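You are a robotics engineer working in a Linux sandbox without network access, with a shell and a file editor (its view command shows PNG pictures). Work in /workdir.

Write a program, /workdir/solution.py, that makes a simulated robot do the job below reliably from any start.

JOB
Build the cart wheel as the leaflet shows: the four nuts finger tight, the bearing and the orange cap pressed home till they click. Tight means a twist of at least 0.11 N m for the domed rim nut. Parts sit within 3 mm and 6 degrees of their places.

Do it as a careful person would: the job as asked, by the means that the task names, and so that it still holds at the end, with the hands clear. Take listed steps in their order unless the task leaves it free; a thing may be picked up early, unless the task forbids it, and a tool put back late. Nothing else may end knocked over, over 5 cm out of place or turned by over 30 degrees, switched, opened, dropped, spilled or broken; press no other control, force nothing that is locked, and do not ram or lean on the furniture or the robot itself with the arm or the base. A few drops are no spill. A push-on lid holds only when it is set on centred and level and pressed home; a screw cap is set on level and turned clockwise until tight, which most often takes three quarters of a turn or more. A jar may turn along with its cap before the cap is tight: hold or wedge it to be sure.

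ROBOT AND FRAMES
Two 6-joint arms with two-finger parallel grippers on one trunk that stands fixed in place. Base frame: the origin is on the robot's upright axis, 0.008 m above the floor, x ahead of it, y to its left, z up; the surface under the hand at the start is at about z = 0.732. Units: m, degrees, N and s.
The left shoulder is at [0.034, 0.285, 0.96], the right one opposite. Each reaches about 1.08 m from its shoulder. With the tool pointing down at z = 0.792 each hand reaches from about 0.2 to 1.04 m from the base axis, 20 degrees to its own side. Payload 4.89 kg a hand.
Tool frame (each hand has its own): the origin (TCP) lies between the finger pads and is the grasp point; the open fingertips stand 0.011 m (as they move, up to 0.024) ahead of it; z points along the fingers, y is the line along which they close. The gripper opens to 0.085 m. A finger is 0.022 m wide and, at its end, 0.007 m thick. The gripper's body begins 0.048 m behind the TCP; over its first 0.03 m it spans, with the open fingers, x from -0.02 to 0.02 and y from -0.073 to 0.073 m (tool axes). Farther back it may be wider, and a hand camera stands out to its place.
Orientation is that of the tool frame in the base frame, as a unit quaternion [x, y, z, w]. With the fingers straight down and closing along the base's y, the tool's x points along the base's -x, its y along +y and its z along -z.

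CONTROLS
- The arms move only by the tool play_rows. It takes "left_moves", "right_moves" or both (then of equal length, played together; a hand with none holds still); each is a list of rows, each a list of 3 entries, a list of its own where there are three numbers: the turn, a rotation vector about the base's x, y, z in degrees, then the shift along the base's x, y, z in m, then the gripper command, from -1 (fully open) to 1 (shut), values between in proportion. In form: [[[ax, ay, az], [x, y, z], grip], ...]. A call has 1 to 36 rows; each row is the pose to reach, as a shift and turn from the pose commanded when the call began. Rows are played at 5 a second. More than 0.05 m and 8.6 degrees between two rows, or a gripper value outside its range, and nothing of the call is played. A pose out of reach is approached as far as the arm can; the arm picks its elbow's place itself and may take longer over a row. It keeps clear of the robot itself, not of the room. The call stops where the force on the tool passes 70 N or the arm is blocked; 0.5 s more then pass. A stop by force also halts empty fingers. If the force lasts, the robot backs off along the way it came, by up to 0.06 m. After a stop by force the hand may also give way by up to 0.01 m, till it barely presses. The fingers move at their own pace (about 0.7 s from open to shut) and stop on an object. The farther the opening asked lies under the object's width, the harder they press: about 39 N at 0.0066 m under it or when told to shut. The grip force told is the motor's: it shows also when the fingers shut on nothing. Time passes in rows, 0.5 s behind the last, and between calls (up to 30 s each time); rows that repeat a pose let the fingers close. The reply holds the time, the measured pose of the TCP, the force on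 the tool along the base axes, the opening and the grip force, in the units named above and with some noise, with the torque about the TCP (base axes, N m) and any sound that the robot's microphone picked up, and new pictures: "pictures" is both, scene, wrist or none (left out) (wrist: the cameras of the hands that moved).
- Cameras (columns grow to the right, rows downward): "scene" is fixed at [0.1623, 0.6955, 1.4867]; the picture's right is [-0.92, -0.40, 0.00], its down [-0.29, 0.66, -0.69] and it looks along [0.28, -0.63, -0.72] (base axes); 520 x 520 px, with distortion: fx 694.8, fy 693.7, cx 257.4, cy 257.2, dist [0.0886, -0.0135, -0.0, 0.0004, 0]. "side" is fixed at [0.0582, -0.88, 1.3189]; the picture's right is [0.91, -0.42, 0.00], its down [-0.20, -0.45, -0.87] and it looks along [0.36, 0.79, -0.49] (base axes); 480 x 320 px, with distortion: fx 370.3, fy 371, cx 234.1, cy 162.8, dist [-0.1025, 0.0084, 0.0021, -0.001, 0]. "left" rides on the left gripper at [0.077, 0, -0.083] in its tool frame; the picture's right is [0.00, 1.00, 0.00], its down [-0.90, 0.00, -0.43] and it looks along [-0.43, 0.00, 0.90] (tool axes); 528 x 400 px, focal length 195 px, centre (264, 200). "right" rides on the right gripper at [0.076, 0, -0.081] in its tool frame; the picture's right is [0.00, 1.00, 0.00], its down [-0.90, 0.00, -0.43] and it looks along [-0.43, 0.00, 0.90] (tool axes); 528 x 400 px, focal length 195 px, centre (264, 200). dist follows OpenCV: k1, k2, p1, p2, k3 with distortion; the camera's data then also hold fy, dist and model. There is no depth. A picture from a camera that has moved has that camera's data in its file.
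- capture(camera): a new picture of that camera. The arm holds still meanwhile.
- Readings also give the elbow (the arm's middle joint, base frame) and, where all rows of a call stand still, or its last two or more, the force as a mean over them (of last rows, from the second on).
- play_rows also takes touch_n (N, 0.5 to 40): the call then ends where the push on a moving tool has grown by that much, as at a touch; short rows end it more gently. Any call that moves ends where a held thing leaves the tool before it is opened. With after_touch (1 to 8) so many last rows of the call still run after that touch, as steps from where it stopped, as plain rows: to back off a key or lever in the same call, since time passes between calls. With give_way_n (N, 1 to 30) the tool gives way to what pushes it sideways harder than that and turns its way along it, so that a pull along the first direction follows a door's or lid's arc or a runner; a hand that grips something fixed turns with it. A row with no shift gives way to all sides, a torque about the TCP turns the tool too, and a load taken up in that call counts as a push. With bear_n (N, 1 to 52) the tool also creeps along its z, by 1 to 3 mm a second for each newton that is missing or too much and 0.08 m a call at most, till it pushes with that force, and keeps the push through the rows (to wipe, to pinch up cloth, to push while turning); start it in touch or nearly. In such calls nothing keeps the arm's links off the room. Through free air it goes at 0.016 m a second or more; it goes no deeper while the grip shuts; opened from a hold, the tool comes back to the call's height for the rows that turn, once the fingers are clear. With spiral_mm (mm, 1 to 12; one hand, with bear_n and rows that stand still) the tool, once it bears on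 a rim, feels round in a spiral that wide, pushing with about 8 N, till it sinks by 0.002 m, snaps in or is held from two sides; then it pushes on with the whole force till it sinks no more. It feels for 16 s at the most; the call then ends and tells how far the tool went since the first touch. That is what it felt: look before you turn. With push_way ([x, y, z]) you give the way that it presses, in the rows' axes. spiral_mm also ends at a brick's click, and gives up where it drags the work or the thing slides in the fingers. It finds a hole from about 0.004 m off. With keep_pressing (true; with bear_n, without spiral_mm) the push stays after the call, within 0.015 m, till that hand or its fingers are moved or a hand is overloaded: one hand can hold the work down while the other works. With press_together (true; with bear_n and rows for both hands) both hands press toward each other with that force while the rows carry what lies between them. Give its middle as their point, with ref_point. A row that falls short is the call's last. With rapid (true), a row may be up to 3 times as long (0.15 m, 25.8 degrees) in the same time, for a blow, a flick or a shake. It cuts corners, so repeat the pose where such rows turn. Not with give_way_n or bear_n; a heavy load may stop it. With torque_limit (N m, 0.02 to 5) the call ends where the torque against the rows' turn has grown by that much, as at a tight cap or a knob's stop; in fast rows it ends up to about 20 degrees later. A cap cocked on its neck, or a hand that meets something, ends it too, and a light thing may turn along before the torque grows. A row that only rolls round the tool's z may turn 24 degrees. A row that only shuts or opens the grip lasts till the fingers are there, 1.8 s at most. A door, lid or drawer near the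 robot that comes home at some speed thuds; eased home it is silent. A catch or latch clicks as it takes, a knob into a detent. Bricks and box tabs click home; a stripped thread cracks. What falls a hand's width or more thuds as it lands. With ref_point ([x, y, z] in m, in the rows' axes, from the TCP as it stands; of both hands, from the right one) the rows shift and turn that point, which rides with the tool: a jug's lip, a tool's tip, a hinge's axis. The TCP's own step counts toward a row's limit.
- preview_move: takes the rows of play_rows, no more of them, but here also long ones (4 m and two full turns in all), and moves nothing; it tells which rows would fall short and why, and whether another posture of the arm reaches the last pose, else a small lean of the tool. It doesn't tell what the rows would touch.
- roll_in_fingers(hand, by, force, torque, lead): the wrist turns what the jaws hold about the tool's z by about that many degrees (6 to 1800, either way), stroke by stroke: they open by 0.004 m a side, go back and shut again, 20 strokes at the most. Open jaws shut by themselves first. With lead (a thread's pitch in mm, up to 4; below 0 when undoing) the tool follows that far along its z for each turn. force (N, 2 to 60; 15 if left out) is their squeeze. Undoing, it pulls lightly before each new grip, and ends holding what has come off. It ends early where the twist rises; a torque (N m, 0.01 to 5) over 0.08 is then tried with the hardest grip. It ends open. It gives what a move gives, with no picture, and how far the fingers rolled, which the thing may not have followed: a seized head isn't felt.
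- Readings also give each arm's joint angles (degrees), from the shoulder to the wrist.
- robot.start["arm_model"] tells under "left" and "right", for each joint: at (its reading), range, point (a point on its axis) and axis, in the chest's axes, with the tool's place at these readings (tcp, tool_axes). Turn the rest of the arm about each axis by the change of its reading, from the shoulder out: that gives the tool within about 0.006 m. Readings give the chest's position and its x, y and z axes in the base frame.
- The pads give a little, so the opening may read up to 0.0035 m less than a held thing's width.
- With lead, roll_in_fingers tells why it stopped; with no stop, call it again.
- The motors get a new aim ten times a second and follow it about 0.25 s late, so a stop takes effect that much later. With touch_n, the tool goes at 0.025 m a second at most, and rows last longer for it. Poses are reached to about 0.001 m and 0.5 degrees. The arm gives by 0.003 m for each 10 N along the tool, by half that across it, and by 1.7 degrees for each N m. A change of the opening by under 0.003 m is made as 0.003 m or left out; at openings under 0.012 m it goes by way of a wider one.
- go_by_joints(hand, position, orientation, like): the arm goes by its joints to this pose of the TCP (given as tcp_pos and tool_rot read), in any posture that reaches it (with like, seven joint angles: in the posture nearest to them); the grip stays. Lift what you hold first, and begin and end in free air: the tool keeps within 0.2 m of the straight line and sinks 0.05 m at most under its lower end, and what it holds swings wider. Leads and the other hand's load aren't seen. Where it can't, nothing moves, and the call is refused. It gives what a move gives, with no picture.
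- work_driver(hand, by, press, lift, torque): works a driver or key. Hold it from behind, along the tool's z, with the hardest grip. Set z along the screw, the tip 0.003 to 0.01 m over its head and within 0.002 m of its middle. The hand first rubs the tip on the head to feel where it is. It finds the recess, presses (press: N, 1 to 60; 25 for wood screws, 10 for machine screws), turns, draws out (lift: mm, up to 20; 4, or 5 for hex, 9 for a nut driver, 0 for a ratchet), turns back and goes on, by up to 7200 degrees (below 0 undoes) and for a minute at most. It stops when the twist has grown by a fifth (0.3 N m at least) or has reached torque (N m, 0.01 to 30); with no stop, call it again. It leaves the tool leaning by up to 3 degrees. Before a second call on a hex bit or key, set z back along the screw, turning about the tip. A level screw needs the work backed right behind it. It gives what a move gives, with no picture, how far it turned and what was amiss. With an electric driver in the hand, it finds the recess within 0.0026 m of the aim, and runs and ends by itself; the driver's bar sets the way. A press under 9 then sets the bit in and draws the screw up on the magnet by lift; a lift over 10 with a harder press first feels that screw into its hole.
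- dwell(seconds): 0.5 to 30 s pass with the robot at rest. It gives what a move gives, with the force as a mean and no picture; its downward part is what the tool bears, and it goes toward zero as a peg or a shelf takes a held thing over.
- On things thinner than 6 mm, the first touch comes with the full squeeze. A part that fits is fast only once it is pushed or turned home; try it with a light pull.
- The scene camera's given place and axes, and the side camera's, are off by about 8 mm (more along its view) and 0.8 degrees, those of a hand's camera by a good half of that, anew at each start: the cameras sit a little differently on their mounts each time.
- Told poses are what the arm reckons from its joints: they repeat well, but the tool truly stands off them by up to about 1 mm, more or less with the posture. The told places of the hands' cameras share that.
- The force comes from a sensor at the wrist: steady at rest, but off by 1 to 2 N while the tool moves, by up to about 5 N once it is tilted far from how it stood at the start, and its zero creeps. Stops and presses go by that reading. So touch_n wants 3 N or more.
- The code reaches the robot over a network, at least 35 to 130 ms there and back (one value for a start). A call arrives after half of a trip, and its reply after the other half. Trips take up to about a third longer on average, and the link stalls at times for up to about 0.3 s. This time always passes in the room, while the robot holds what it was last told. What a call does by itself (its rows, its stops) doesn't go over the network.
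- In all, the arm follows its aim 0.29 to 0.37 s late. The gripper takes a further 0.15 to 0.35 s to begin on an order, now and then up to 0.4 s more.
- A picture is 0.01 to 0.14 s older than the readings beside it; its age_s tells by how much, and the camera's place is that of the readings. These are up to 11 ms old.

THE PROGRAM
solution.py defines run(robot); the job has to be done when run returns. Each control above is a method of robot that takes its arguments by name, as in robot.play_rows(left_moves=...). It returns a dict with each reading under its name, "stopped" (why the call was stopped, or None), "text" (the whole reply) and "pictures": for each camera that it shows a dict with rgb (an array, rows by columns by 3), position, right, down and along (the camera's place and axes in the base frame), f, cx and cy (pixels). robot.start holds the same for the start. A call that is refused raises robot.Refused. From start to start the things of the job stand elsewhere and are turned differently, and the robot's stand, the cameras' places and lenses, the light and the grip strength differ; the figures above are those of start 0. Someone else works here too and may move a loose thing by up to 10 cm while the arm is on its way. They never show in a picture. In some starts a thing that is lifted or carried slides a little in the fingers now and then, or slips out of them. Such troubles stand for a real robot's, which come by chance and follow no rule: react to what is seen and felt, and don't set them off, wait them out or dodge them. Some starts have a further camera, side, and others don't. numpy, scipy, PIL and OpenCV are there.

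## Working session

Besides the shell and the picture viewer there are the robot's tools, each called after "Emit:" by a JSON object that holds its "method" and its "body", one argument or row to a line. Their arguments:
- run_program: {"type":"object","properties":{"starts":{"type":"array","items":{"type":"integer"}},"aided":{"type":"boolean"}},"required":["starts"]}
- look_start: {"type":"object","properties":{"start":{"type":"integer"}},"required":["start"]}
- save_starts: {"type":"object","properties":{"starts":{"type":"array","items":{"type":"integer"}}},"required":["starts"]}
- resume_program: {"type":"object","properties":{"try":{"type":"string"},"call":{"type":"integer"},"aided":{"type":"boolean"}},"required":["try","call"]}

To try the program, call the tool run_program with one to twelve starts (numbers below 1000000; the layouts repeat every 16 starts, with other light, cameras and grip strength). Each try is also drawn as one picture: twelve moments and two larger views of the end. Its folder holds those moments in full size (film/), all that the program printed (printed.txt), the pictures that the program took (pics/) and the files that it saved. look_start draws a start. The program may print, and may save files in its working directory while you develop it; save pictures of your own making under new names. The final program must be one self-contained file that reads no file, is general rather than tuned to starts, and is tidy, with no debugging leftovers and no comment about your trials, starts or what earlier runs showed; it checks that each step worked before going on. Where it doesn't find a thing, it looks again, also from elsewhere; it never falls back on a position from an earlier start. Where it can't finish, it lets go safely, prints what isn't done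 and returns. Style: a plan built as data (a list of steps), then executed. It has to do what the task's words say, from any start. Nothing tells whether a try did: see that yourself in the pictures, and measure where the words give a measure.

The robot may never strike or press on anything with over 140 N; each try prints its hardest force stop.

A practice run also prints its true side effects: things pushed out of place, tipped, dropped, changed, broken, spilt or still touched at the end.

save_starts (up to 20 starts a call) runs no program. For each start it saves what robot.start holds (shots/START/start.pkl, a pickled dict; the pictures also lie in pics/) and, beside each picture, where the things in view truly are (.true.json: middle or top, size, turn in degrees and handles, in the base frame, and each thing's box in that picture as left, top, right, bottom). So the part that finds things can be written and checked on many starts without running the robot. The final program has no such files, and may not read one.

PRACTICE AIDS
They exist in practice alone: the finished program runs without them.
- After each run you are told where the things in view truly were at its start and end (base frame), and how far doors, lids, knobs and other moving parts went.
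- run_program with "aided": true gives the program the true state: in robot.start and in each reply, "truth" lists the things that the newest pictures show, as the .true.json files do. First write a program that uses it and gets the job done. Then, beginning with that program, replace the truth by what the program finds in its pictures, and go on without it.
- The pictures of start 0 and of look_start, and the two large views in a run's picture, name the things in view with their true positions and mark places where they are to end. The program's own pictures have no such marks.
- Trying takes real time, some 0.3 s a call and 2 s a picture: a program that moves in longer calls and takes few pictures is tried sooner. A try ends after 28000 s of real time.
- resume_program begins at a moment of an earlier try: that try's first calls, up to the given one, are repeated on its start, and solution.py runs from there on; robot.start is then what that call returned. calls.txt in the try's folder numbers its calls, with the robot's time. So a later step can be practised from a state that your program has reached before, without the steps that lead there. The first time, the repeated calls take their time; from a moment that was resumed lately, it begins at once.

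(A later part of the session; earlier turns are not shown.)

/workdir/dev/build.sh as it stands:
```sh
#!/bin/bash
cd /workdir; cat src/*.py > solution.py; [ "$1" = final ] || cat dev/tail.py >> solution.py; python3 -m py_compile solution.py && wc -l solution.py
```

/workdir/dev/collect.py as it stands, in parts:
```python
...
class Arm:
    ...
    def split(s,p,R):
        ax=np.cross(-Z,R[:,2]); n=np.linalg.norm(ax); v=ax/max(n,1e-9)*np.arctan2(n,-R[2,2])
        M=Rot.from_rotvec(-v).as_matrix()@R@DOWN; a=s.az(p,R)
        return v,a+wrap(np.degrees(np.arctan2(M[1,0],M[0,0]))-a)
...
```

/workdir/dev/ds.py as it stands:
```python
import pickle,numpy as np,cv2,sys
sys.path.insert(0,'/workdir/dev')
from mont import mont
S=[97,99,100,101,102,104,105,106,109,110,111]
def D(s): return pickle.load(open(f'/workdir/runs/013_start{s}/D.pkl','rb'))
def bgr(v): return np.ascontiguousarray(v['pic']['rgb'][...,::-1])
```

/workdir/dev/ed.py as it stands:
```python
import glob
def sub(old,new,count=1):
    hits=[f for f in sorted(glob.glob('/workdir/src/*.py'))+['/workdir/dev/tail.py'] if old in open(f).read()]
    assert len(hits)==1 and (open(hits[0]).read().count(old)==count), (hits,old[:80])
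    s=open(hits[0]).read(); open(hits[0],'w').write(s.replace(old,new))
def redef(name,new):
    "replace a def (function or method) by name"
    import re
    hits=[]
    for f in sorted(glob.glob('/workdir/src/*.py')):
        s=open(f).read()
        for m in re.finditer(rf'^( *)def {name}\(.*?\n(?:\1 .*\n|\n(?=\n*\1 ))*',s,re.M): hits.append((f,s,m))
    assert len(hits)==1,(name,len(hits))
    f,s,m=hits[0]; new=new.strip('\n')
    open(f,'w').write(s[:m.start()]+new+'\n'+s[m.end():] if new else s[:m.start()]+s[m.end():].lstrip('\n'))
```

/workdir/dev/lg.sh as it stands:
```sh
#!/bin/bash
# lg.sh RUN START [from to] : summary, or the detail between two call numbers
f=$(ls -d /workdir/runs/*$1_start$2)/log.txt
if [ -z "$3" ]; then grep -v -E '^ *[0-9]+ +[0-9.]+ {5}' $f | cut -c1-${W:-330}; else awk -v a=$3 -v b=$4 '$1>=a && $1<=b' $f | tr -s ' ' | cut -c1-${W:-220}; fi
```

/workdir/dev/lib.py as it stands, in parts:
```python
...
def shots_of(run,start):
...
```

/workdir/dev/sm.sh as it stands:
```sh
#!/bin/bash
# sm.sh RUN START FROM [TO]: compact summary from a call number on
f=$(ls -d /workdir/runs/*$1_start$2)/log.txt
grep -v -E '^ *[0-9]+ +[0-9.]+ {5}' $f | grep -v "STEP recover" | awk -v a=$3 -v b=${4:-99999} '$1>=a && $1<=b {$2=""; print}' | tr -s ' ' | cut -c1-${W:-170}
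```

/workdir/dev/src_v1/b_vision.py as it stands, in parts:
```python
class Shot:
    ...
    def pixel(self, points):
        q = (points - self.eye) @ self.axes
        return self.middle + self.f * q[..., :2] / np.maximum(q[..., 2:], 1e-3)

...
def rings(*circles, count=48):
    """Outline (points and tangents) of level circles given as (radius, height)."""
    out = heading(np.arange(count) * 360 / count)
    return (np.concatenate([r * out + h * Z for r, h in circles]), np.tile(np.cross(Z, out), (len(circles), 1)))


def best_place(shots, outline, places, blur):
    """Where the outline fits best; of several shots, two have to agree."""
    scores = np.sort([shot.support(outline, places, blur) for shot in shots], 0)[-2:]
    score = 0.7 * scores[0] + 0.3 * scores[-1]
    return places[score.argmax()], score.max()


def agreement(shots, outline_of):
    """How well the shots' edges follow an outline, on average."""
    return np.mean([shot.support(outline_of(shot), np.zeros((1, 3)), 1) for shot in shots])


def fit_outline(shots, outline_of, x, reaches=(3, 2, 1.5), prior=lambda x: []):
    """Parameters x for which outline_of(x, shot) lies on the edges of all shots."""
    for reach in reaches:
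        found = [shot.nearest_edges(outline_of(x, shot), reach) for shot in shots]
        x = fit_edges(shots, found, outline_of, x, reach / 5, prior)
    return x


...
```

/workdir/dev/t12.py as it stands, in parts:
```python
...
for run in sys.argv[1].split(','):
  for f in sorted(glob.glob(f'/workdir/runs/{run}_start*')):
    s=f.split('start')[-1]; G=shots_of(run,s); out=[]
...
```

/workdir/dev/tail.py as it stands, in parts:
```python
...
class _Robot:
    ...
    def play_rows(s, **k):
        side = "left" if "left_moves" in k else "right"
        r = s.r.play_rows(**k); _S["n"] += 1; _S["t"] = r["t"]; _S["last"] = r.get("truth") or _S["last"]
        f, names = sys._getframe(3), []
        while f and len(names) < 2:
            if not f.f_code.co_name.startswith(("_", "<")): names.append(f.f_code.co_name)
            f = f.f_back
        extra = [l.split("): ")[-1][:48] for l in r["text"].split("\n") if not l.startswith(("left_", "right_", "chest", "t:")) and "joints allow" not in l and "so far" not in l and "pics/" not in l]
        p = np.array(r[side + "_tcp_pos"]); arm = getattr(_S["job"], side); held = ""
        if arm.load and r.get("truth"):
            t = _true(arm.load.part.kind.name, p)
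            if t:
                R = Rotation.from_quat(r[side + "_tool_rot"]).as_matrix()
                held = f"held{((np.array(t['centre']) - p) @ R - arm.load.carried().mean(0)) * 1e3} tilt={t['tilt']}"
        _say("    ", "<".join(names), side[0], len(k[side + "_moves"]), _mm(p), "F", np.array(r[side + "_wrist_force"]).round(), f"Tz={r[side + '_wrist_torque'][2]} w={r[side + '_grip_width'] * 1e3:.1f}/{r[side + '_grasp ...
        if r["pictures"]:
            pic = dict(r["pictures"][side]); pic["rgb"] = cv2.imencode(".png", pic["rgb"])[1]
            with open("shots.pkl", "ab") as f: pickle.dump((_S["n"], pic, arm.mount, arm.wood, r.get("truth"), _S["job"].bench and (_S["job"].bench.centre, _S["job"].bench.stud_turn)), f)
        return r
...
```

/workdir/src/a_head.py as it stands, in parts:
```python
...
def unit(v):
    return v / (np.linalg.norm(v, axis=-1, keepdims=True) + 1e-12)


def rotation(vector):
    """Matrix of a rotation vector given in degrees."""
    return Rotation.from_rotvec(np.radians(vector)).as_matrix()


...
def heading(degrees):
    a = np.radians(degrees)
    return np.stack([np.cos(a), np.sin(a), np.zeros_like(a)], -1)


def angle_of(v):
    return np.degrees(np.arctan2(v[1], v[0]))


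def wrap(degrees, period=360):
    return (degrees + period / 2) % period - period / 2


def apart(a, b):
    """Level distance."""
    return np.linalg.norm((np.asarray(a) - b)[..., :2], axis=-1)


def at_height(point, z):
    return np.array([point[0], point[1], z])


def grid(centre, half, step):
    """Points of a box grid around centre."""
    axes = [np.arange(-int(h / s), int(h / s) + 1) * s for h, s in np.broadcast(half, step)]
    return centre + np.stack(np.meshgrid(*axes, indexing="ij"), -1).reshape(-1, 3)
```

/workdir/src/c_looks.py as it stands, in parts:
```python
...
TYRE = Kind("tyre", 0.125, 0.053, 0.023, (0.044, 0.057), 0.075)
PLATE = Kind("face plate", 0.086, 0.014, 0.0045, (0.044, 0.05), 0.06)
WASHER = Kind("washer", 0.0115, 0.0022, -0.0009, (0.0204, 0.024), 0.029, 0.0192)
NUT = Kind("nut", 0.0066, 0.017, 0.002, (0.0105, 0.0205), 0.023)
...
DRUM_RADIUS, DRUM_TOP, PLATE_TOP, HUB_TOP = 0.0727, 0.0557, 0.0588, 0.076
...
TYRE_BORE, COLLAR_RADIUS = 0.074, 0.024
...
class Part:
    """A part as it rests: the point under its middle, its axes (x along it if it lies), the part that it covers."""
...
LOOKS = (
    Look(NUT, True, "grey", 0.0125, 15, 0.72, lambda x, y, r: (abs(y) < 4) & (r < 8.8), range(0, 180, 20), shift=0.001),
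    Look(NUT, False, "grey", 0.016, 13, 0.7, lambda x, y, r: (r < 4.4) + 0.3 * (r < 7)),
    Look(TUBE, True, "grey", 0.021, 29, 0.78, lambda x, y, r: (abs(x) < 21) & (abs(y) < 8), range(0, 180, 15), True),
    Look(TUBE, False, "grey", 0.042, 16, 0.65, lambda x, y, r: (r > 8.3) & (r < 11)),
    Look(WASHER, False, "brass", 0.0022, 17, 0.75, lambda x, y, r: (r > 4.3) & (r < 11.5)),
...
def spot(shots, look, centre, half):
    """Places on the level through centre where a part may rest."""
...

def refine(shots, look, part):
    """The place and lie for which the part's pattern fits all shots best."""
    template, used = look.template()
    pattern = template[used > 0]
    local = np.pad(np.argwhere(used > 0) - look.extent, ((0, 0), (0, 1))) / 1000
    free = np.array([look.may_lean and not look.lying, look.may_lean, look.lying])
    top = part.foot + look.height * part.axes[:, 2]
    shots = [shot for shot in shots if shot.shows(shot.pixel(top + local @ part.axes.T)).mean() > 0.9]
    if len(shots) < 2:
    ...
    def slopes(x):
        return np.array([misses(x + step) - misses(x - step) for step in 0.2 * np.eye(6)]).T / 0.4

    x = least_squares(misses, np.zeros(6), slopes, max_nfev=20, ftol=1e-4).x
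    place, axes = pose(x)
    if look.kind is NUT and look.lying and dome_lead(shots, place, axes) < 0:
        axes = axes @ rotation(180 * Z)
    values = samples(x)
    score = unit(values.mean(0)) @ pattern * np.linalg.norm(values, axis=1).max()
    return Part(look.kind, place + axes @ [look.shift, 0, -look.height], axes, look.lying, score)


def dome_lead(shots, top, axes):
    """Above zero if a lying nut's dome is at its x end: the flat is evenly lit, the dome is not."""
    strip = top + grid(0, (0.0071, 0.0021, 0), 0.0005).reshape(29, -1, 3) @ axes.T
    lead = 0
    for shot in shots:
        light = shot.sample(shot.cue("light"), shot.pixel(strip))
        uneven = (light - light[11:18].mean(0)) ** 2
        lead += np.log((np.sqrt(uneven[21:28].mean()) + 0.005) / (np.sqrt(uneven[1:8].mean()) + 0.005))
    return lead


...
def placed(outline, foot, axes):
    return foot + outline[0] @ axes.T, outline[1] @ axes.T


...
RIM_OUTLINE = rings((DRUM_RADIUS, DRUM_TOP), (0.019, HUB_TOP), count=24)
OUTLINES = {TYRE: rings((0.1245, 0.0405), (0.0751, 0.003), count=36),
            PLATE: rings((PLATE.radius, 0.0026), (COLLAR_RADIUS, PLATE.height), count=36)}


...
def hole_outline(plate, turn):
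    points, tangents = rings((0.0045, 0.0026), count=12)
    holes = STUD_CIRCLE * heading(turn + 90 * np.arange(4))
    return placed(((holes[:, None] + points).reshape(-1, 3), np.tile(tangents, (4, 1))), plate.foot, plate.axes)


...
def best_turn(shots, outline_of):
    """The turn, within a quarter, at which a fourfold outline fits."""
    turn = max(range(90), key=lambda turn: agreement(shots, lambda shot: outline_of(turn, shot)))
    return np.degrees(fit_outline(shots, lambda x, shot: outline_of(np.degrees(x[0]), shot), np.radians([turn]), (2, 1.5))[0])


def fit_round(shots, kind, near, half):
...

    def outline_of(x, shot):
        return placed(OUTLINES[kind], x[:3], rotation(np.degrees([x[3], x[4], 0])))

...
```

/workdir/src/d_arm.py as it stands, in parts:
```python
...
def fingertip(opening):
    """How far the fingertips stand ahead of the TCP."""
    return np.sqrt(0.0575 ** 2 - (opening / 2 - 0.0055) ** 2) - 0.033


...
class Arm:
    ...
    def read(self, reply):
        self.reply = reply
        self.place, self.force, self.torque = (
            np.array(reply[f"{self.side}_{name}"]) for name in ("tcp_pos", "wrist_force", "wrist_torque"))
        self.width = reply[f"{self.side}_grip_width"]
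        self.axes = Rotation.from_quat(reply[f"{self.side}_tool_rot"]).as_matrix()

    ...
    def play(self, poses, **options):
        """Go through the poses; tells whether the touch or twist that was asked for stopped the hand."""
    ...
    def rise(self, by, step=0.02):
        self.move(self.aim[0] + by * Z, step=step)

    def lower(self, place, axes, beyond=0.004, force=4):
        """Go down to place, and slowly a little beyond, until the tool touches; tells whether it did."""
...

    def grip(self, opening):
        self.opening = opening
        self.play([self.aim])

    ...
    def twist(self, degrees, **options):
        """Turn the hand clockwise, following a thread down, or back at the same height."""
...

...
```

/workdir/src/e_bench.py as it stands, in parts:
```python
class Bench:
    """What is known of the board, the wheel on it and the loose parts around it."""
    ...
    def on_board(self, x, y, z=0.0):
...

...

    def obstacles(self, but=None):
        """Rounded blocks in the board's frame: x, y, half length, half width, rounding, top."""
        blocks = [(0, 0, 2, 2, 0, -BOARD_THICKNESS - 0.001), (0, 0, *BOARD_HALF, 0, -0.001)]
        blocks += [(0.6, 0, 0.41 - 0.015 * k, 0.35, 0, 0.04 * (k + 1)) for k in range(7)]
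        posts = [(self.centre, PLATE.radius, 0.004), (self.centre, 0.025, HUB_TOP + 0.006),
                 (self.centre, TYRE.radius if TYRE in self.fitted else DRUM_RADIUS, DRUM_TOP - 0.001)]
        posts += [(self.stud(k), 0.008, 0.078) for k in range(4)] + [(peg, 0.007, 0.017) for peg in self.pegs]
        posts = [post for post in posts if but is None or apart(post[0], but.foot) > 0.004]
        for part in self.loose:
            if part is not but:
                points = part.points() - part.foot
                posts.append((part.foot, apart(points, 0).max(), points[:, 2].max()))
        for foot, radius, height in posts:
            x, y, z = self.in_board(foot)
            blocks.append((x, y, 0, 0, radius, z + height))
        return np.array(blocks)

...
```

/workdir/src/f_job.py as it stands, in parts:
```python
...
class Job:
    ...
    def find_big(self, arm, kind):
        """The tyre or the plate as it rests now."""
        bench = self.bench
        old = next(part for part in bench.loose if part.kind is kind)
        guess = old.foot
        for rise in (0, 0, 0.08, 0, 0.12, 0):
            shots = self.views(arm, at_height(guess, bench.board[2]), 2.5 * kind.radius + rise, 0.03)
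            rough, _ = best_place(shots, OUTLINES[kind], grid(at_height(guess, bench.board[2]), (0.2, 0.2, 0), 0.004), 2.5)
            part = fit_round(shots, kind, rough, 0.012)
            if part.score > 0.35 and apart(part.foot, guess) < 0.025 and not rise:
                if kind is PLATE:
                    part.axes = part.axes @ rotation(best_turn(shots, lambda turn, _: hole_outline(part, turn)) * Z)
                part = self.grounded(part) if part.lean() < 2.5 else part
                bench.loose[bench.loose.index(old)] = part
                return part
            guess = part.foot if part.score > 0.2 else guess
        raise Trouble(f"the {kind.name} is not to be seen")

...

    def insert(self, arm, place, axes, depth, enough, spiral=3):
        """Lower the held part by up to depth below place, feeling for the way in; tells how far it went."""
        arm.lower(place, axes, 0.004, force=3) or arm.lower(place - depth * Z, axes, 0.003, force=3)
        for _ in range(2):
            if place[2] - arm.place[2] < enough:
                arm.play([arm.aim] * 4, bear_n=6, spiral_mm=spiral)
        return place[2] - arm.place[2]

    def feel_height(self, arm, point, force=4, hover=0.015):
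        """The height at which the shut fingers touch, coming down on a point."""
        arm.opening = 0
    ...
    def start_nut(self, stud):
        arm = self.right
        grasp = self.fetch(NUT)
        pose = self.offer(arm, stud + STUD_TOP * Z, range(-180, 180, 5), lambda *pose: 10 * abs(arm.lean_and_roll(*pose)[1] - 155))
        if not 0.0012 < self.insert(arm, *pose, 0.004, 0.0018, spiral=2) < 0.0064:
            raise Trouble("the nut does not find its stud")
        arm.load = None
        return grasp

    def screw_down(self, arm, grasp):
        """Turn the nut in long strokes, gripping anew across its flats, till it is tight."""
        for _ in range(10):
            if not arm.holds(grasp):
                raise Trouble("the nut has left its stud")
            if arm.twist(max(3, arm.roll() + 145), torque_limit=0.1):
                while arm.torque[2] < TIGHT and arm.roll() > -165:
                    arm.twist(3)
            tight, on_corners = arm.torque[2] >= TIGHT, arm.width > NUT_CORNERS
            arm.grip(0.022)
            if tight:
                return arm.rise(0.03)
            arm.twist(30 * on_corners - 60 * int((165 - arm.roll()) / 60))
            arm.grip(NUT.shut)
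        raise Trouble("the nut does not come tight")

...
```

View /tmp/a.png

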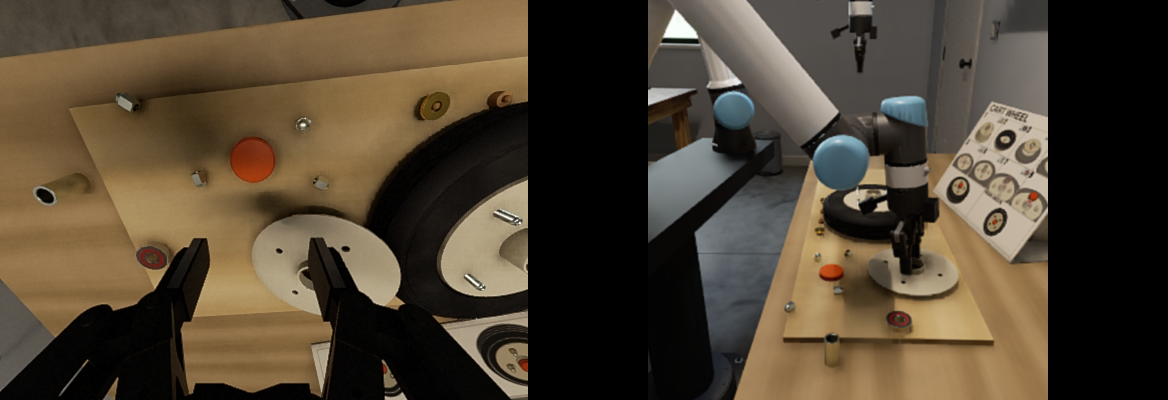

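```bash
cd /workdir && grep -h "  find_big" runs/02[56]*/log.txt runs/030*/log.txt | grep -o -E "<[a-z]+|s=[0-9.]+" | paste - - | sort | uniq | tr '\n\t' '  '; echo; W=200 dev/sm.sh 030 116 490 600 | grep -v -E "insert|feel" | head -20; cd dev; cat > e3.py <<'EOF'
from ed import *
redef('fit_round','''
def fit_round(shots, kind, stances):
    """The tyre or the plate, from the stances (lean, feet) that fit the shots best."""
    def outline_of(x, shot=None):
        return placed(OUTLINES[kind], x[:3], rotation(np.degrees([x[3], x[4], 0])))

    def best(lean, feet, blur):
        return *best_place(shots, placed(OUTLINES[kind], 0, rotation(lean)), feet, blur), lean

    parts = []
    for foot, _, lean in sorted((best(*stance, 2.5) for stance in stances), key=lambda found: -found[1])[:4]:
        foot = best(lean, grid(foot, 0.013, (0.004, 0.004, 0.006)), 2)[0]
        x = fit_outline(shots, outline_of, np.append(foot, np.radians(lean[:2])), (4, 3, 2, 1.5), lambda x: x[3:] * 10)
        score = agreement(shots, lambda shot: outline_of(x))
        parts.append(Part(kind, x[:3], rotation(np.degrees([x[3], x[4], 0])), score=score))
    return max(parts, key=lambda part: part.score)
''')
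sub('''    def obstacles(self, but=None):
''','''    def stances(self, kind, near):
        """How a big part may rest about here, as (lean, feet): flat, or with one side up on the wheel."""
        feet = grid(at_height(near, self.board[2]), (0.2, 0.2, 0), 0.004)
        yield np.zeros(3), feet
        feet = feet[apart(feet, self.centre) < TYRE.radius + PLATE.radius]
        for bearing, lean, level in itertools.product(range(0, 360, 30), (0, 10, 20, 30), (0, DRUM_TOP)):
            sector = feet[abs(wrap(angle_of((feet - self.centre).T) - bearing)) < 18]
            if len(sector) and (lean or level):
                yield lean * heading(bearing + 90), sector + (level + kind.radius * np.sin(np.radians(lean))) * Z

    def obstacles(self, but=None):
''')
sub('''            rough, _ = best_place(shots, OUTLINES[kind], grid(at_height(guess, bench.board[2]), (0.2, 0.2, 0), 0.004), 2.5)
            part = fit_round(shots, kind, rough, 0.012)
''','''            part = fit_round(shots, kind, bench.stances(kind, guess))
''')
EOF
python3 e3.py; cat > t13.py <<'EOF'
from lib import *
G=shots_of('030',126)
for ns in ([151,152,153],[155,156,157],[147,148,149]):
    shots=[G(n) for n in ns]; b=Bench(shots[0].b[0]); t0=time.time()
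    p=fit_round(shots,PLATE,b.stances(PLATE,np.mean([x.eye for x in shots],0))); print(p.foot*1e3,p.lean(),p.score,time.time()-t0)
EOF
python3 t13.py
```

```text
<plate s=0.51 <plate s=0.52 <plate s=0.59 <plate s=0.61 <plate s=0.62 <plate s=0.63 <plate s=0.64 <plate s=0.65 <plate s=0.66 <tyre s=0.89 <tyre s=0.90 <tyre s=0.91 <tyre s=0.92 <tyre s=0.93 
551 choose_grasp rough=True lean=20 roll=-5 open=23
552 TROUBLE fit_nut stopped in row 6 (right hand): the arm was blocked (arm near the robot's body); the commanded pose is now the measured one
552 STEP fit_nut 3
559 inspect
561 survey <nut [-290. -39. -12.] 0.71> <nut lying [-242. -15. -12.] 0.65>
565 inspect <nut lying [ 86. -391. 0.] lean=0 s=0.92 err=[ 0.2 -0.6 0.2] dyaw=-91 tilt=90>
566 choose_grasp rough=False lean=6 roll=-117 open=24
572 take True 14.8
581 inspect <nut [ 58. -392. 0.] lean=0 s=0.87 err=[-0.4 -0. 0.2] dyaw=-62 tilt=0>
582 choose_grasp rough=False lean=0 roll=0 open=23
588 take True 13.2
[ 650.7 -201.   774.8] 18.29035352957406 0.6086803449028859 2.161147356033325
[ 649.9 -200.8  773.1] 20.433486347837178 0.5884009947463843 1.334484577178955
[587.8 -17.  770.9] 17.75117121664265 0.4101646270191102 2.4083776473999023
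```

```bash
cd /workdir && W=200 dev/sm.sh 030 116 0 551 | grep -E "\[-2[0-9][0-9]\." ; cd dev; cat > t14.py <<'EOF'
from lib import *
G=shots_of('030',116)
L=[l for l in open('/workdir/runs/030_start116/log.txt') if '  inspect' in l and '[-2' in l.split('lean')[0]]
n=int(L[0].split()[0]); ims=[]
for k in sorted(k for k in G if k<=n)[-3:-1]:
    x=G(k); b=Bench(x.b[0]); b.board_axes=rotation((x.b[1]-45)*Z); p=x.pixel(b.on_board(-.29,-.039,0)); cv2.circle(x.raw,tuple(int(v) for v in p),18,(0,0,255)); ims.append(x.raw)
cv2.imwrite('/tmp/a.png',np.hstack(ims))
for f in sorted(glob.glob('/workdir/runs/026_start*'))[:6]+['030_start126']:
    run,s=f.split('/')[-1].split('_start'); G=shots_of(run,s)
    n=[int(l.split()[0]) for l in open(f'/workdir/runs/{run}_start{s}/log.txt') if 'find_big <plate' in l][0] if run=='026' else 153
    shots=[G(k) for k in sorted(k for k in G if k<=n)[-3:]]; b=Bench(shots[0].b[0])
    p=fit_round(shots,PLATE,b.stances(PLATE,np.mean([x.eye for x in shots],0)))
    t=best_turn(shots, lambda turn, _: hole_outline(p, turn))
    print(s,[round(agreement(shots,lambda _:placed(rings(c),p.foot,p.axes)),2).item() for c in((.086,.0026),(.024,.014),(.024,.0026),(.0195,.014),(.0195,0),(.0205,.014),(.0205,0))],round(agreement(shots,lambda _:hole_outline(p,t)),2))
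EOF
python3 t14.py
```

```text
379 inspect <nut lying [-263. -69. -12.] lean=0 s=0.74 err=[-227.2 -2.7 -72.8] dyaw=144 tilt=0>
393 survey <nut [-270. -42. -12.] 0.71>
466 inspect <nut [-290. -63. -12.] lean=0 s=0.72 err=[-253.1 6.2 -72.8] dyaw=-47 tilt=0>
112 [0.82, 0.53, 0.65, 0.75, 0.58, 0.85, 0.71] 0.71
114 [0.78, 0.45, 0.59, 0.57, 0.59, 0.57, 0.66] 0.34
115 [0.81, 0.48, 0.61, 0.77, 0.54, 0.84, 0.65] 0.7
116 [0.81, 0.44, 0.58, 0.62, 0.68, 0.61, 0.73] 0.4
117 [0.81, 0.43, 0.59, 0.65, 0.7, 0.66, 0.75] 0.43
118 [0.84, 0.43, 0.59, 0.66, 0.71, 0.65, 0.73] 0.37
126 [0.79, 0.46, 0.36, 0.56, 0.35, 0.62, 0.42] 0.59
```

View /tmp/a.png

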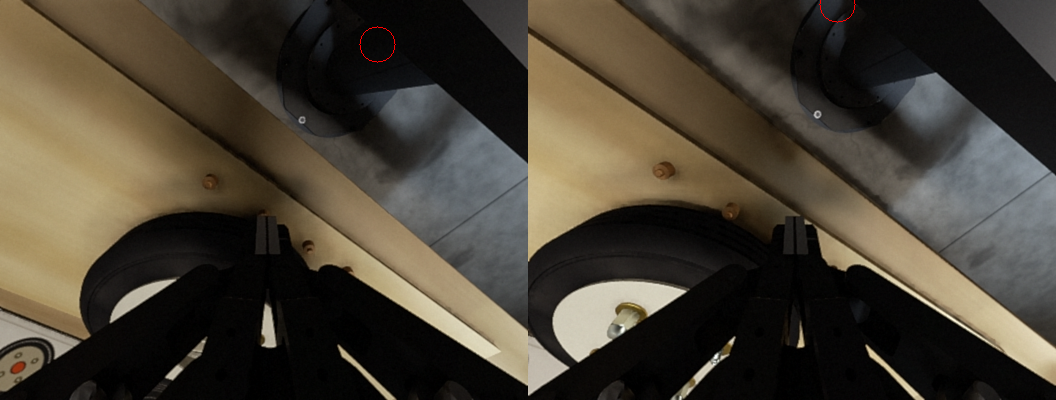

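```bash
cd /workdir/dev && cat > t15.py <<'EOF'
from lib import *
import collections,re,lib
src=open('/workdir/src/c_looks.py').read()
f=src[src.index('def refine'):src.index('def dome_lead')].replace('    return Part(look.kind, place +','    global PV; PV=np.sort(values@pattern)\n    return Part(look.kind, place +')
exec(f)
R=collections.defaultdict(list)
for run in sys.argv[1].split(','):
  for f in sorted(glob.glob(f'/workdir/runs/{run}_start*')):
    s=f.split('start')[-1]; G=shots_of(run,s)
    for l in open(f+'/log.txt'):
        if '  inspect' not in l: continue
        n=int(l.split()[0]); shots=[G(k) for k in sorted(k for k in G if k<=n)[-3:]]
        b=Bench(shots[0].b[0]); b.board_axes=rotation((shots[0].b[1]-45)*Z)
        for name,ly,pos in re.findall(r'<(\w+)( lying)? \[(.*?)\]',l):
            p=b.on_board(*[float(v)/1000 for v in pos.split()]); c=[]
            for L in LOOKS:
                if L.kind.name.split()[-1]==name and L.lying==bool(ly):
                    for x in spot(shots,L,p+.004*Z*(name!='washer'),0.03): PV=[0,0]; r=refine(shots,L,x); c.append((r.score,PV[-2],r))
            if not c: continue
            sc,pv,r=max(c,key=lambda c:c[0])
            true=any(t['name'].split()[-1]==name and apart(t['centre'],r.foot)<0.006 for x in shots for t in x.truth)
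            R[name+ly,true].append((sc,pv))
np.set_printoptions(precision=2)
for k,v in sorted(R.items()): v=np.array(v); print(k,len(v),np.sort(v[:,0])[:4],np.sort(v[:,1])[:4])
EOF
time python3 t15.py 025,026,030
```

```text
('bearing', True) 12 [0.9  0.9  0.93 0.94] [0.8  0.89 0.9  0.9 ]
('cap', True) 12 [0.95 0.96 0.96 0.96] [0.94 0.94 0.94 0.95]
('nut', False) 1 [0.72] [0.24]
('nut', True) 45 [0.75 0.75 0.77 0.79] [0.6  0.62 0.63 0.64]
('nut lying', False) 1 [0.74] [0.37]
('nut lying', True) 88 [0.75 0.77 0.84 0.89] [0.66 0.68 0.69 0.81]
('tube', True) 17 [0.88 0.88 0.88 0.89] [0.75 0.76 0.76 0.77]
('tube lying', True) 2 [0.9  0.93] [0.87 0.9 ]
('washer', True) 133 [0.84 0.86 0.86 0.87] [0.71 0.76 0.79 0.79]
real	0m33.837s
user	0m33.109s
sys	0m0.386s
```

```bash
cd /workdir && W=150 dev/sm.sh 030 112 396 600 | grep -E "inspect|survey|STEP" | grep -v "survey $" | head -24; grep -h "insert<" runs/030*/log.txt | sed 's/.*tilt=[0-9]* //' | cut -c1-120 | sort | uniq -c; cd dev; cat > e4.py <<'EOF'
from ed import *
sub('''    score = unit(values.mean(0)) @ pattern * np.linalg.norm(values, axis=1).max()
''','''    two_agree = np.sort(values @ pattern)[-2] > 0.47
    score = two_agree * (unit(values.mean(0)) @ pattern) * np.linalg.norm(values, axis=1).max()
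''')
sub('"grey", 0.0125, 15, 0.72','"grey", 0.0125, 15, 0.7')
sub('"grey", 0.016, 13, 0.7,','"grey", 0.016, 13, 0.68,')
sub('''OUTLINES = {TYRE: rings((0.1245, 0.0405), (0.0751, 0.003), count=36),
            PLATE: rings((PLATE.radius, 0.0026), (COLLAR_RADIUS, PLATE.height), count=36)}
''','''CIRCLES = {TYRE: [(0.1245, 0.0405), (0.0751, 0.003)], PLATE: [(PLATE.radius, 0.0026), (COLLAR_RADIUS, PLATE.height)]}
OUTLINES = {kind: rings(*circles, count=36) for kind, circles in CIRCLES.items()}
''')
sub('''        score = agreement(shots, lambda shot: outline_of(x))
        parts.append(Part(kind, x[:3], rotation(np.degrees([x[3], x[4], 0])), score=score))
''','''        part = Part(kind, x[:3], rotation(np.degrees([x[3], x[4], 0])))
        part.score = agreement(shots, lambda _: placed(rings(CIRCLES[kind][0]), part.foot, part.axes))
        parts.append(part)
''')
sub('def outline_of(x, shot=None):','def outline_of(x, shot):')
sub('if part.score > 0.35 and apart','if part.score > 0.55 and apart')
sub('guess = part.foot if part.score > 0.2 else guess','guess = part.foot if part.score > 0.35 else guess')
redef('insert','''
    def insert(self, arm, place, axes, depth, enough, spiral=3):
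        """Lower the held part by up to depth below place, feeling for the way in; tells how far it went."""
        if not arm.lower(place, axes, 0.004, force=3):
            arm.lower(place - depth * Z, axes, 0.003, force=3)
        for _ in range(2):
            if place[2] - arm.place[2] < enough:
                arm.feel_round(spiral)
        return place[2] - arm.place[2]
''')
sub('''    def grip(self, opening):
''','''    def feel_round(self, millimetres):
        self.play([self.aim] * 4, bear_n=6, spiral_mm=millimetres)

    def grip(self, opening):
''')
sub('''        if not 0.0012 < self.insert(arm, *pose, 0.004, 0.0018, spiral=2) < 0.0064:
''','''        if not 0.0008 < self.insert(arm, *pose, 0.007, 0.009, spiral=2, tries=1) < 0.009:
''')
sub('enough, spiral=3):','enough, spiral=3, tries=2):')
sub('''        for _ in range(2):
            if place[2] - arm.place[2] < enough:''','''        for _ in range(tries):
            if place[2] - arm.place[2] < enough:''')
sub('''            arm.twist(30 * on_corners''','''            if arm.aim[0][2] < lowest:
                arm.rise(lowest - arm.aim[0][2])
            arm.twist(30 * on_corners''')
sub('''till it is tight."""
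''','''till it is tight."""
        lowest = self.bench.centre[2] + PLATE_TOP + WASHER.height + NUT.tips + fingertip(grasp.width)
''')
t=open('tail.py').read().replace('[-1][:48]','[-1][:110 if "spiral_mm" in k else 40]'); open('tail.py','w').write(t)
EOF
python3 e4.py && ./build.sh
```

```text
403 inspect <nut lying [-134. -370. 0.] lean=0 s=0.91 err=[ 0.2 0.1 -1. ] dyaw=-91 tilt=90>
420 inspect <nut [ 29. -308. 0.] lean=0 s=0.86 err=[-1.3 -0.1 -1. ] dyaw=-122 tilt=0>
467 STEP fit_nut 3
469 survey <nut lying [-68. 61. 58.] 0.76>
473 inspect <nut lying [-67. 63. 58.] lean=0 s=0.74 err=[ 0.6 -0.8 1.8] dyaw=84 tilt=90>
489 inspect <nut lying [-59. 182. 0.] lean=0 s=0.92 err=[-0.1 0.1 -1. ] dyaw=91 tilt=90>
505 inspect <nut [-57. 239. 0.] lean=0 s=0.85 err=[-0.8 -0.2 -1. ] dyaw=121 tilt=0>
552 STEP measure_wheel
556 STEP fit_tube
560 inspect <tube [ 122. -388. 0.] lean=0 s=0.91 err=[-0.6 -0.6 -1. ] dyaw=3 tilt=0>
574 STEP fit_bearing
578 inspect <bearing [ 129. -439. -7.] lean=24 s=0.98 err=[-0.2 2.6 7. ] dyaw=82 tilt=22>
593 inspect <bearing [ 91. -359. 0.] lean=0 s=0.95 err=[ 0.5 0.5 -1. ] dyaw=82 tilt=0>
      8 the right tool went since the first touch: [-0.0 it sank and bears again, or is held from two sid 
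      3 the right tool went since the first touch: [0.0, it sank and bears again, or is held from two sid 
      1 the right tool went since the first touch: [0.00 
      8 the right tool went since the first touch: [0.00 it sank and bears again, or is held from two sid 
1481 solution.py
```

Emit:
{"method": "run_program", "body": {
  "starts": [123,124,125,126,127],
  "aided": true
}}

```text
start 123: the program ran to its end; ended at 963 s after 706 calls; force stops 0; side effects: none; picture: runs/031_start123/film.png
truly, at the start (base frame, m): flat-free tyre middle [0.395, 0.259, 0.775], turned -1.0 degrees; rim face plate middle [0.553, -0.278, 0.756], turned -64.0 degrees; bearing spacer tube middle [0.342, -0.391, 0.77], turned -157.0 degrees; rim washer middle [0.33, 0.052, 0.759], turned -84.0 degrees; rim washer middle [0.336, -0.01, 0.759], turned -84.0 degrees; rim washer middle [0.342, -0.071, 0.759], turned -84.0 degrees; rim washer middle [0.348, -0.133, 0.759], turned -84.0 degrees; wheel bearing middle [0.653, -0.493, 0.743], turned -131.0 degrees; hub dust cap middle [0.496, -0.493, 0.743], turned -82.0 degrees; domed rim nut middle [0.393, -0.178, 0.755], turned 173.0 degrees; domed rim nut middle [0.596, -0.432, 0.755], turned -176.0 degrees; domed rim nut middle [0.338, -0.172, 0.755], turned 28.0 degrees; domed rim nut middle [0.419, -0.341, 0.755], turned -69.0 degrees; cart wheel leaflet middle [0.802, -0.041, 0.87], turned -72.0 degrees; wheel rim middle [0.468, -0.04, 0.787], turned -84.0 degrees; cart wheel kit board middle [0.468, -0.04, 0.753], turned -84.0 degrees
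truly, at the end (base frame, m): flat-free tyre middle [0.467, -0.04, 0.778], turned -76.0 degrees; rim face plate middle [0.468, -0.04, 0.812], turned -84.0 degrees; bearing spacer tube middle [0.342, -0.391, 0.77], turned -157.0 degrees; rim washer middle [0.502, 0.002, 0.81], turned -24.0 degrees; rim washer middle [0.524, 0.053, 0.805], turned -72.0 degrees; rim washer middle [0.484, 0.005, 0.809], turned -26.0 degrees; rim washer middle [0.425, -0.006, 0.809], turned -152.0 degrees; wheel bearing middle [0.653, -0.493, 0.743], turned -131.0 degrees; hub dust cap middle [0.496, -0.493, 0.743], turned -82.0 degrees; domed rim nut middle [0.397, -0.229, 0.755], turned -176.0 degrees; domed rim nut middle [0.596, -0.432, 0.755], turned -176.0 degrees; domed rim nut middle [0.338, -0.172, 0.755], turned 28.0 degrees; domed rim nut middle [0.419, -0.341, 0.755], turned -69.0 degrees
Not done: put on washer 3; put on washer 4; measure the studs; screw on nut 1; screw on nut 2; screw on nut 3; screw on nut 4; measure the hub; put in the spacer tube; press in the bearing; press on the cap; take the hands clear
167:washer slipped out of fingers; 183:washer slipped out of fingers; 221:washer slipped out of fingers; 265:right hand finds no way to grip wa; 269:right hand finds no way to grip wa; 344:no washer is to be seen; 415:no washer is to be seen; 485:no washer is to be seen; 557:no washer is to be seen; 628:no washer is to be seen; 701:no washer is to be seen;

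start 124: the program ran to its end; ended at 1187 s after 682 calls; force stops 0; side effects: none; picture: runs/031_start124/film.png
truly, at the start (base frame, m): flat-free tyre middle [0.611, 0.291, 0.771], turned 68.0 degrees; rim face plate middle [0.777, -0.304, 0.751], turned -165.0 degrees; bearing spacer tube middle [0.687, -0.48, 0.754], turned -156.0 degrees; rim washer middle [0.585, 0.065, 0.754], turned -85.0 degrees; rim washer middle [0.59, 0.003, 0.754], turned -85.0 degrees; rim washer middle [0.596, -0.059, 0.754], turned -85.0 degrees; rim washer middle [0.601, -0.12, 0.754], turned -85.0 degrees; wheel bearing middle [0.771, -0.512, 0.739], turned -19.0 degrees; hub dust cap middle [0.611, -0.368, 0.751], turned -84.0 degrees; domed rim nut middle [0.567, -0.231, 0.739], turned -34.0 degrees; domed rim nut middle [0.907, -0.472, 0.739], turned -75.0 degrees; domed rim nut middle [0.641, -0.22, 0.751], turned -39.0 degrees; domed rim nut middle [0.612, -0.288, 0.751], turned 75.0 degrees; wheel rim middle [0.722, -0.028, 0.782], turned -85.0 degrees; cart wheel kit board middle [0.722, -0.028, 0.748], turned -85.0 degrees
truly, at the end (base frame, m): flat-free tyre middle [0.722, -0.029, 0.774], turned -21.0 degrees; rim face plate middle [0.722, -0.028, 0.807], turned -176.0 degrees; bearing spacer tube middle [0.722, -0.029, 0.788], turned 74.0 degrees; rim washer middle [0.688, -0.07, 0.804], turned -25.0 degrees; rim washer middle [0.681, 0.006, 0.804], turned -138.0 degrees; rim washer middle [0.757, 0.013, 0.804], turned -69.0 degrees; rim washer middle [0.763, -0.064, 0.804], turned -160.0 degrees; wheel bearing middle [0.722, -0.029, 0.816], turned 45.0 degrees; hub dust cap middle [0.722, -0.029, 0.821], turned -54.0 degrees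; domed rim nut middle [0.687, -0.07, 0.814], turned -132.0 degrees; domed rim nut middle [0.763, -0.063, 0.814], turned -14.0 degrees; domed rim nut middle [0.757, 0.013, 0.814], turned -10.0 degrees; domed rim nut middle [0.681, 0.006, 0.814], turned -6.0 degrees
The wheel is built.
533:spacer tube slipped out of fingers; 604:bearing slipped out of fingers; 626:bearing slipped out of fingers;

start 125: the program ran to its end; ended at 1620 s after 1446 calls; force stops 0; side effects: wh nut on the floor; picture: runs/031_start125/film.png
truly, at the start (base frame, m): flat-free tyre middle [0.51, 0.383, 0.779], turned 122.0 degrees; rim face plate middle [0.694, -0.138, 0.76], turned 99.0 degrees; bearing spacer tube middle [0.473, -0.247, 0.774], turned 159.0 degrees; rim washer middle [0.455, 0.174, 0.763], turned -83.0 degrees; rim washer middle [0.462, 0.113, 0.763], turned -83.0 degrees; rim washer middle [0.469, 0.051, 0.763], turned -83.0 degrees; rim washer middle [0.476, -0.01, 0.763], turned -83.0 degrees; wheel bearing middle [0.78, -0.304, 0.759], turned -9.0 degrees; hub dust cap middle [0.681, -0.407, 0.747], turned -40.0 degrees; domed rim nut middle [0.466, -0.288, 0.747], turned 139.0 degrees; domed rim nut middle [0.595, -0.406, 0.747], turned -53.0 degrees; domed rim nut middle [0.495, -0.066, 0.759], turned -64.0 degrees; domed rim nut middle [0.548, -0.249, 0.759], turned -102.0 degrees; wheel rim middle [0.594, 0.085, 0.791], turned -83.0 degrees; cart wheel kit board middle [0.594, 0.085, 0.757], turned -83.0 degrees; cart wheel leaflet middle [0.91, 0.062, 0.873], turned -81.0 degrees
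truly, at the end (base frame, m): flat-free tyre middle [0.593, 0.085, 0.782], turned 32.0 degrees; rim face plate middle [0.594, 0.085, 0.816], turned 97.0 degrees; bearing spacer tube middle [0.473, -0.247, 0.774], turned 159.0 degrees; rim washer middle [0.551, 0.119, 0.813], turned -76.0 degrees; rim washer middle [0.627, 0.126, 0.813], turned -90.0 degrees; rim washer middle [0.636, 0.051, 0.813], turned -144.0 degrees; wheel bearing middle [0.78, -0.304, 0.759], turned -9.0 degrees; hub dust cap middle [0.681, -0.407, 0.747], turned -40.0 degrees; domed rim nut middle [0.207, -0.28, 0.007], turned -145.0 degrees; domed rim nut middle [0.551, 0.118, 0.822], turned 64.0 degrees; domed rim nut middle [0.627, 0.127, 0.822], turned 68.0 degrees; domed rim nut middle [0.56, 0.042, 0.822], turned 4.0 degrees
Not done: screw on nut 4; measure the hub; put in the spacer tube; press in the bearing; press on the cap; take the hands clear
378:nut slipped out of fingers; 582:no nut is to be seen; 702:no nut is to be seen; 820:no nut is to be seen; 942:no nut is to be seen; 1068:no nut is to be seen; 1192:no nut is to be seen; 1315:no nut is to be seen; 1440:no nut is to be seen;

start 126: the program ran to its end; ended at 1082 s after 1057 calls; force stops 0; side effects: none; picture: runs/031_start126/film.png
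truly, at the start (base frame, m): flat-free tyre middle [0.496, 0.259, 0.774], turned 14.0 degrees; rim face plate middle [0.672, -0.257, 0.754], turned -64.0 degrees; bearing spacer tube middle [0.552, -0.489, 0.756], turned 169.0 degrees; rim washer middle [0.444, 0.069, 0.757], turned -84.0 degrees; rim washer middle [0.451, 0.008, 0.757], turned -84.0 degrees; rim washer middle [0.458, -0.054, 0.757], turned -84.0 degrees; rim washer middle [0.465, -0.115, 0.757], turned -84.0 degrees; wheel bearing middle [0.647, -0.413, 0.754], turned -94.0 degrees; hub dust cap middle [0.519, -0.281, 0.753], turned 104.0 degrees; domed rim nut middle [0.527, -0.164, 0.754], turned 125.0 degrees; domed rim nut middle [0.541, -0.34, 0.754], turned 105.0 degrees; domed rim nut middle [0.483, -0.233, 0.756], turned -58.0 degrees; domed rim nut middle [0.466, -0.398, 0.754], turned -33.0 degrees; wheel rim middle [0.583, -0.021, 0.785], turned -84.0 degrees; cart wheel kit board middle [0.583, -0.021, 0.751], turned -84.0 degrees; cart wheel leaflet middle [0.903, 0.054, 0.868], turned -73.0 degrees
truly, at the end (base frame, m): flat-free tyre middle [0.582, -0.019, 0.776], turned -65.0 degrees; rim face plate middle [0.583, -0.02, 0.81], turned -85.0 degrees; bearing spacer tube middle [0.552, -0.489, 0.756], turned 169.0 degrees; rim washer middle [0.54, 0.014, 0.807], turned -69.0 degrees; rim washer middle [0.616, 0.022, 0.807], turned -25.0 degrees; rim washer middle [0.549, -0.062, 0.809], turned -70.0 degrees; wheel bearing middle [0.647, -0.412, 0.754], turned -94.0 degrees; hub dust cap middle [0.519, -0.281, 0.753], turned 104.0 degrees; domed rim nut middle [0.544, -0.205, 0.754], turned 155.0 degrees; domed rim nut middle [0.541, -0.339, 0.754], turned 105.0 degrees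; domed rim nut middle [0.483, -0.233, 0.756], turned -58.0 degrees; domed rim nut middle [0.466, -0.397, 0.754], turned -33.0 degrees
Not done: put on washer 4; measure the studs; screw on nut 1; screw on nut 2; screw on nut 3; screw on nut 4; measure the hub; put in the spacer tube; press in the bearing; press on the cap; take the hands clear
149:face plate slipped out of fingers; 356:no washer is to be seen; 462:no washer is to be seen; 553:no washer is to be seen; 660:no washer is to be seen; 753:no washer is to be seen; 850:no washer is to be seen; 951:no washer is to be seen; 1051:no washer is to be seen;

start 127: the program ran to its end; ended at 1027 s after 603 calls; force stops 0; side effects: none; picture: runs/031_start127/film.png
truly, at the start (base frame, m): flat-free tyre middle [0.369, 0.373, 0.775], turned -85.0 degrees; rim face plate middle [0.526, -0.158, 0.756], turned -67.0 degrees; bearing spacer tube middle [0.317, -0.286, 0.77], turned -160.0 degrees; rim washer middle [0.315, 0.18, 0.759], turned -87.0 degrees; rim washer middle [0.319, 0.119, 0.759], turned -87.0 degrees; rim washer middle [0.323, 0.057, 0.759], turned -87.0 degrees; rim washer middle [0.327, -0.005, 0.759], turned -87.0 degrees; wheel bearing middle [0.637, -0.372, 0.743], turned 71.0 degrees; hub dust cap middle [0.386, -0.326, 0.755], turned -21.0 degrees; domed rim nut middle [0.385, -0.065, 0.755], turned 74.0 degrees; domed rim nut middle [0.367, -0.235, 0.755], turned -120.0 degrees; domed rim nut middle [0.305, -0.129, 0.755], turned 152.0 degrees; domed rim nut middle [0.439, -0.343, 0.755], turned -6.0 degrees; wheel rim middle [0.449, 0.083, 0.787], turned -87.0 degrees; cart wheel kit board middle [0.449, 0.083, 0.753], turned -87.0 degrees; cart wheel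 leaflet middle [0.81, 0.065, 0.869], turned -96.0 degrees
truly, at the end (base frame, m): flat-free tyre middle [0.449, 0.084, 0.778], turned -175.0 degrees; rim face plate middle [0.449, 0.084, 0.812], turned -87.0 degrees; bearing spacer tube middle [0.449, 0.083, 0.792], turned -159.0 degrees; rim washer middle [0.413, 0.044, 0.809], turned -163.0 degrees; rim washer middle [0.41, 0.12, 0.809], turned -96.0 degrees; rim washer middle [0.486, 0.124, 0.809], turned -95.0 degrees; rim washer middle [0.49, 0.048, 0.809], turned -162.0 degrees; wheel bearing middle [0.449, 0.084, 0.82], turned 127.0 degrees; hub dust cap middle [0.449, 0.084, 0.826], turned -9.0 degrees; domed rim nut middle [0.486, 0.124, 0.818], turned 14.0 degrees; domed rim nut middle [0.409, 0.12, 0.818], turned 15.0 degrees; domed rim nut middle [0.413, 0.044, 0.818], turned 69.0 degrees; domed rim nut middle [0.489, 0.047, 0.818], turned 5.0 degrees
The wheel is built.
546:bearing slipped out of fingers;
```

```bash
cd /workdir && for r in "163 167" "179 183" "217 221"; do W=135 dev/lg.sh 031 123 $r | grep -v -E "STEP|TROUBLE|take"; echo; done; W=135 dev/lg.sh 031 125 372 378| grep -v -E "STEP|TROUBLE|take"; echo; grep -h -B1 "slipped" runs/03[01]*/log.txt runs/026*/log.txt | grep -v -E "^--" | paste - - | grep -v "washer slipped" | tr -s ' ' | sed -E 's/F \[.*w=/w=/; s/the held thing.*TROUBLE//' | cut -c1-150; grep -E "  take|  inspect <washer" runs/031_start126/log.txt | tr -s ' ' | cut -c1-120
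```

```text
 164 273.8 glide<travel r 15 [ 37.2 39.7 100.5] F [-0. 0. 1.] Tz=0.0 w=22.7/22 held[-1. 0.3 -1.3] tilt=1 
 165 275.1 glide<settle_at r 3 [ 36.6 38.7 100.6] F [-0. 1. 0.] Tz=0.0 w=22.7/23 held[-1.3 -0.1 -1.2] tilt=1 
 166 277.0 lower<insert r 7 [37.5 39.4 91.5] F [-0. 0. 1.] Tz=0.0 w=22.7/22 held[-0.1 0.4 -1.3] tilt=2 the force on the tool changed by
 167 280.1 feel_round<insert r 4 [37.5 38.6 84. ] F [-0. 0. 1.] Tz=-0.01 w=17.3/0 held[ 2. 1.5 -4.8] tilt=59 the right tool went since 

 179 297.6 move<rise r 3 [-126.4 105.7 39.4] F [0. 0. 0.] Tz=-0.01 w=22.7/22 held[ 0.1 0.1 -1.4] tilt=0 
 181 301.1 glide<travel r 13 [ 37.4 38.7 100.5] F [-0. 0. 1.] Tz=0.01 w=22.7/22 held[ 0.5 0.9 -1.3] tilt=0 
 182 302.4 glide<settle_at r 3 [ 37.4 38.8 100.6] F [0. 0. 0.] Tz=0.01 w=22.7/22 held[ 0.6 0.8 -1.2] tilt=0 
 183 303.4 lower<insert r 7 [36. 39.4 92.9] F [-0. 1. 1.] Tz=0.01 w=15.2/0 held[ 7.1 14.1 13.1] tilt=0 the held thing left the tool; th

 218 357.5 glide<travel r 12 [-40.5 35.7 97.4] F [-0. 0. 0.] Tz=0.0 w=21.3/18 held[-0.4 -0.6 0.6] tilt=1 
 219 358.9 glide<settle_at r 3 [-39.1 36. 98.3] F [-0. 0. 0.] Tz=0.01 w=21.3/18 held[ 0.1 -0.3 0.5] tilt=1 
 220 360.6 lower<insert r 7 [-39.7 36.5 91.3] F [-0. 1. 1.] Tz=-0.01 w=21.3/18 held[ 0.4 -0.9 0.5] tilt=1 the force on the tool changed
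 221 363.6 feel_round<insert r 4 [-40.2 37.2 84.9] F [0. 0. 0.] Tz=0.0 w=19.5/0 held[ 0.3 -7.5 -1.9] tilt=100 the right tool went since

 372 679.6 glide<settle_at r 3 [-183.2 -355.1 41.7] F [-0. -1. -1.] Tz=0.03 w=31.9/0 
 373 682.5 lower<close_on r 12 [-183.4 -356.4 13.9] F [ 0. -0. -0.] Tz=0.02 w=31.9/0 the force on the tool changed by as much 
 374 683.4 move<rise r 1 [-183.4 -356.4 13.9] F [ 0. -0. -0.] Tz=0.02 w=31.9/0 
 375 684.9 grip<close_on r 1 [-183.5 -356.2 15. ] F [0. 0. 2.] Tz=0.02 w=18.1/37 
 376 686.2 move<rise r 3 [-183.8 -356.3 23.7] F [ 0. -0. -1.] Tz=0.0 w=18.1/37 held[-0.7 1.6 0. ] tilt=89 
 378 688.2 glide<travel r 12 [-157.2 -373.7 75.7] F [-1. 0. -0.] Tz=-0.01 w=0.0/30 held[ -80.6 -113.9 73.9] tilt=90 heard: thud the hel

 143 226.5 glide<travel r 14 [ 26.5 -111.9 125.6] w=18.2/2 held[-58.7 -49.7 75.8] tilt=19  fit_plate the face plate slipped out of the fingers
 533 958.8 glide<travel r 20 [ -63.6 -389. 89.3] w=0.0/41 held[ 22.1 -70.2 57.6] tilt=90  fit_tube the spacer tube slipped out of the fingers
 604 1068.2 glide<travel r 21 [ 4.9 -289.8 86.5] w=0.0/30 held[-79.9 -1.2 58.7] tilt=0  fit_bearing the bearing slipped out of the fingers
 626 1096.3 glide<travel r 17 [ 2.7 -200.1 92.5] w=0.0/11 held[-18.6 -78.1 64.4] tilt=0  fit_bearing the bearing slipped out of the fingers
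 378 688.2 glide<travel r 12 [-157.2 -373.7 75.7] w=0.0/30 held[ -80.6 -113.9 73.9] tilt=90 heard: thud  fit_nut the nut slipped out of the fingers
 149 238.5 glide<travel r 15 [ 23.9 -96.2 124.5] w=0.0/16 held[-70.9 -9.5 70.4] tilt=22  fit_plate the face plate slipped out of the fingers
 546 939.2 glide<travel r 21 [ 101.4 -293.8 83.8] w=0.0/36 held[-57.4 -47.2 55.2] tilt=0  fit_bearing the bearing slipped out of the fingers
 656 1076.7 glide<travel r 16 [ -94.4 -396.8 55.4] w=0.0/31 held[-42.5 -11.5 18.3] tilt=90  fit_nut the nut slipped out of the fingers
 554 968.3 glide<travel r 20 [ -1.5 -130.2 109.1] w=0.0/36 held[-89.2 -42.8 20.6] tilt=0  fit_nut the nut slipped out of the fingers
 39 63.0 inspect <washer [-128. 105. 9.] lean=0 s=0.96 err=[-0.7 0.6 0.2] dyaw=90 tilt=0>
 43 68.5 inspect <washer [-128. -81. 9.] lean=0 s=0.94 err=[-0.7 -0.5 0.2] dyaw=90 tilt=0>
 54 86.7 take True 14.8
 63 99.5 inspect <washer [-128. -19. 9.] lean=0 s=0.97 err=[-0.2 0.5 0.2] dyaw=90 tilt=0>
 69 108.4 take True 22.8
 79 121.6 inspect <washer [-128. 43. 9.] lean=0 s=0.90 err=[0. 0.3 0.2] dyaw=90 tilt=0>
 85 130.3 take True 22.8
 117 179.2 take True 49.8
 147 236.1 take True 46.7
 169 270.4 take True 47.9
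 184 295.6 take True 47.9
 199 317.5 inspect <washer [-129. 104. 9.] lean=0 s=0.95 err=[-1.2 -1.1 0.2] dyaw=67 tilt=0>
 205 327.1 take True 22.8
 220 348.2 inspect <washer [-129. 105. 9.] lean=0 s=0.88 err=[-1. -0.4 0.2] dyaw=90 tilt=0>
 226 357.5 take True 21.3
 241 378.2 inspect <washer [-128. -81. 9.] lean=0 s=0.94 err=[-0.3 -0.6 0.2] dyaw=68 tilt=0>
 247 387.7 take True 22.0
```

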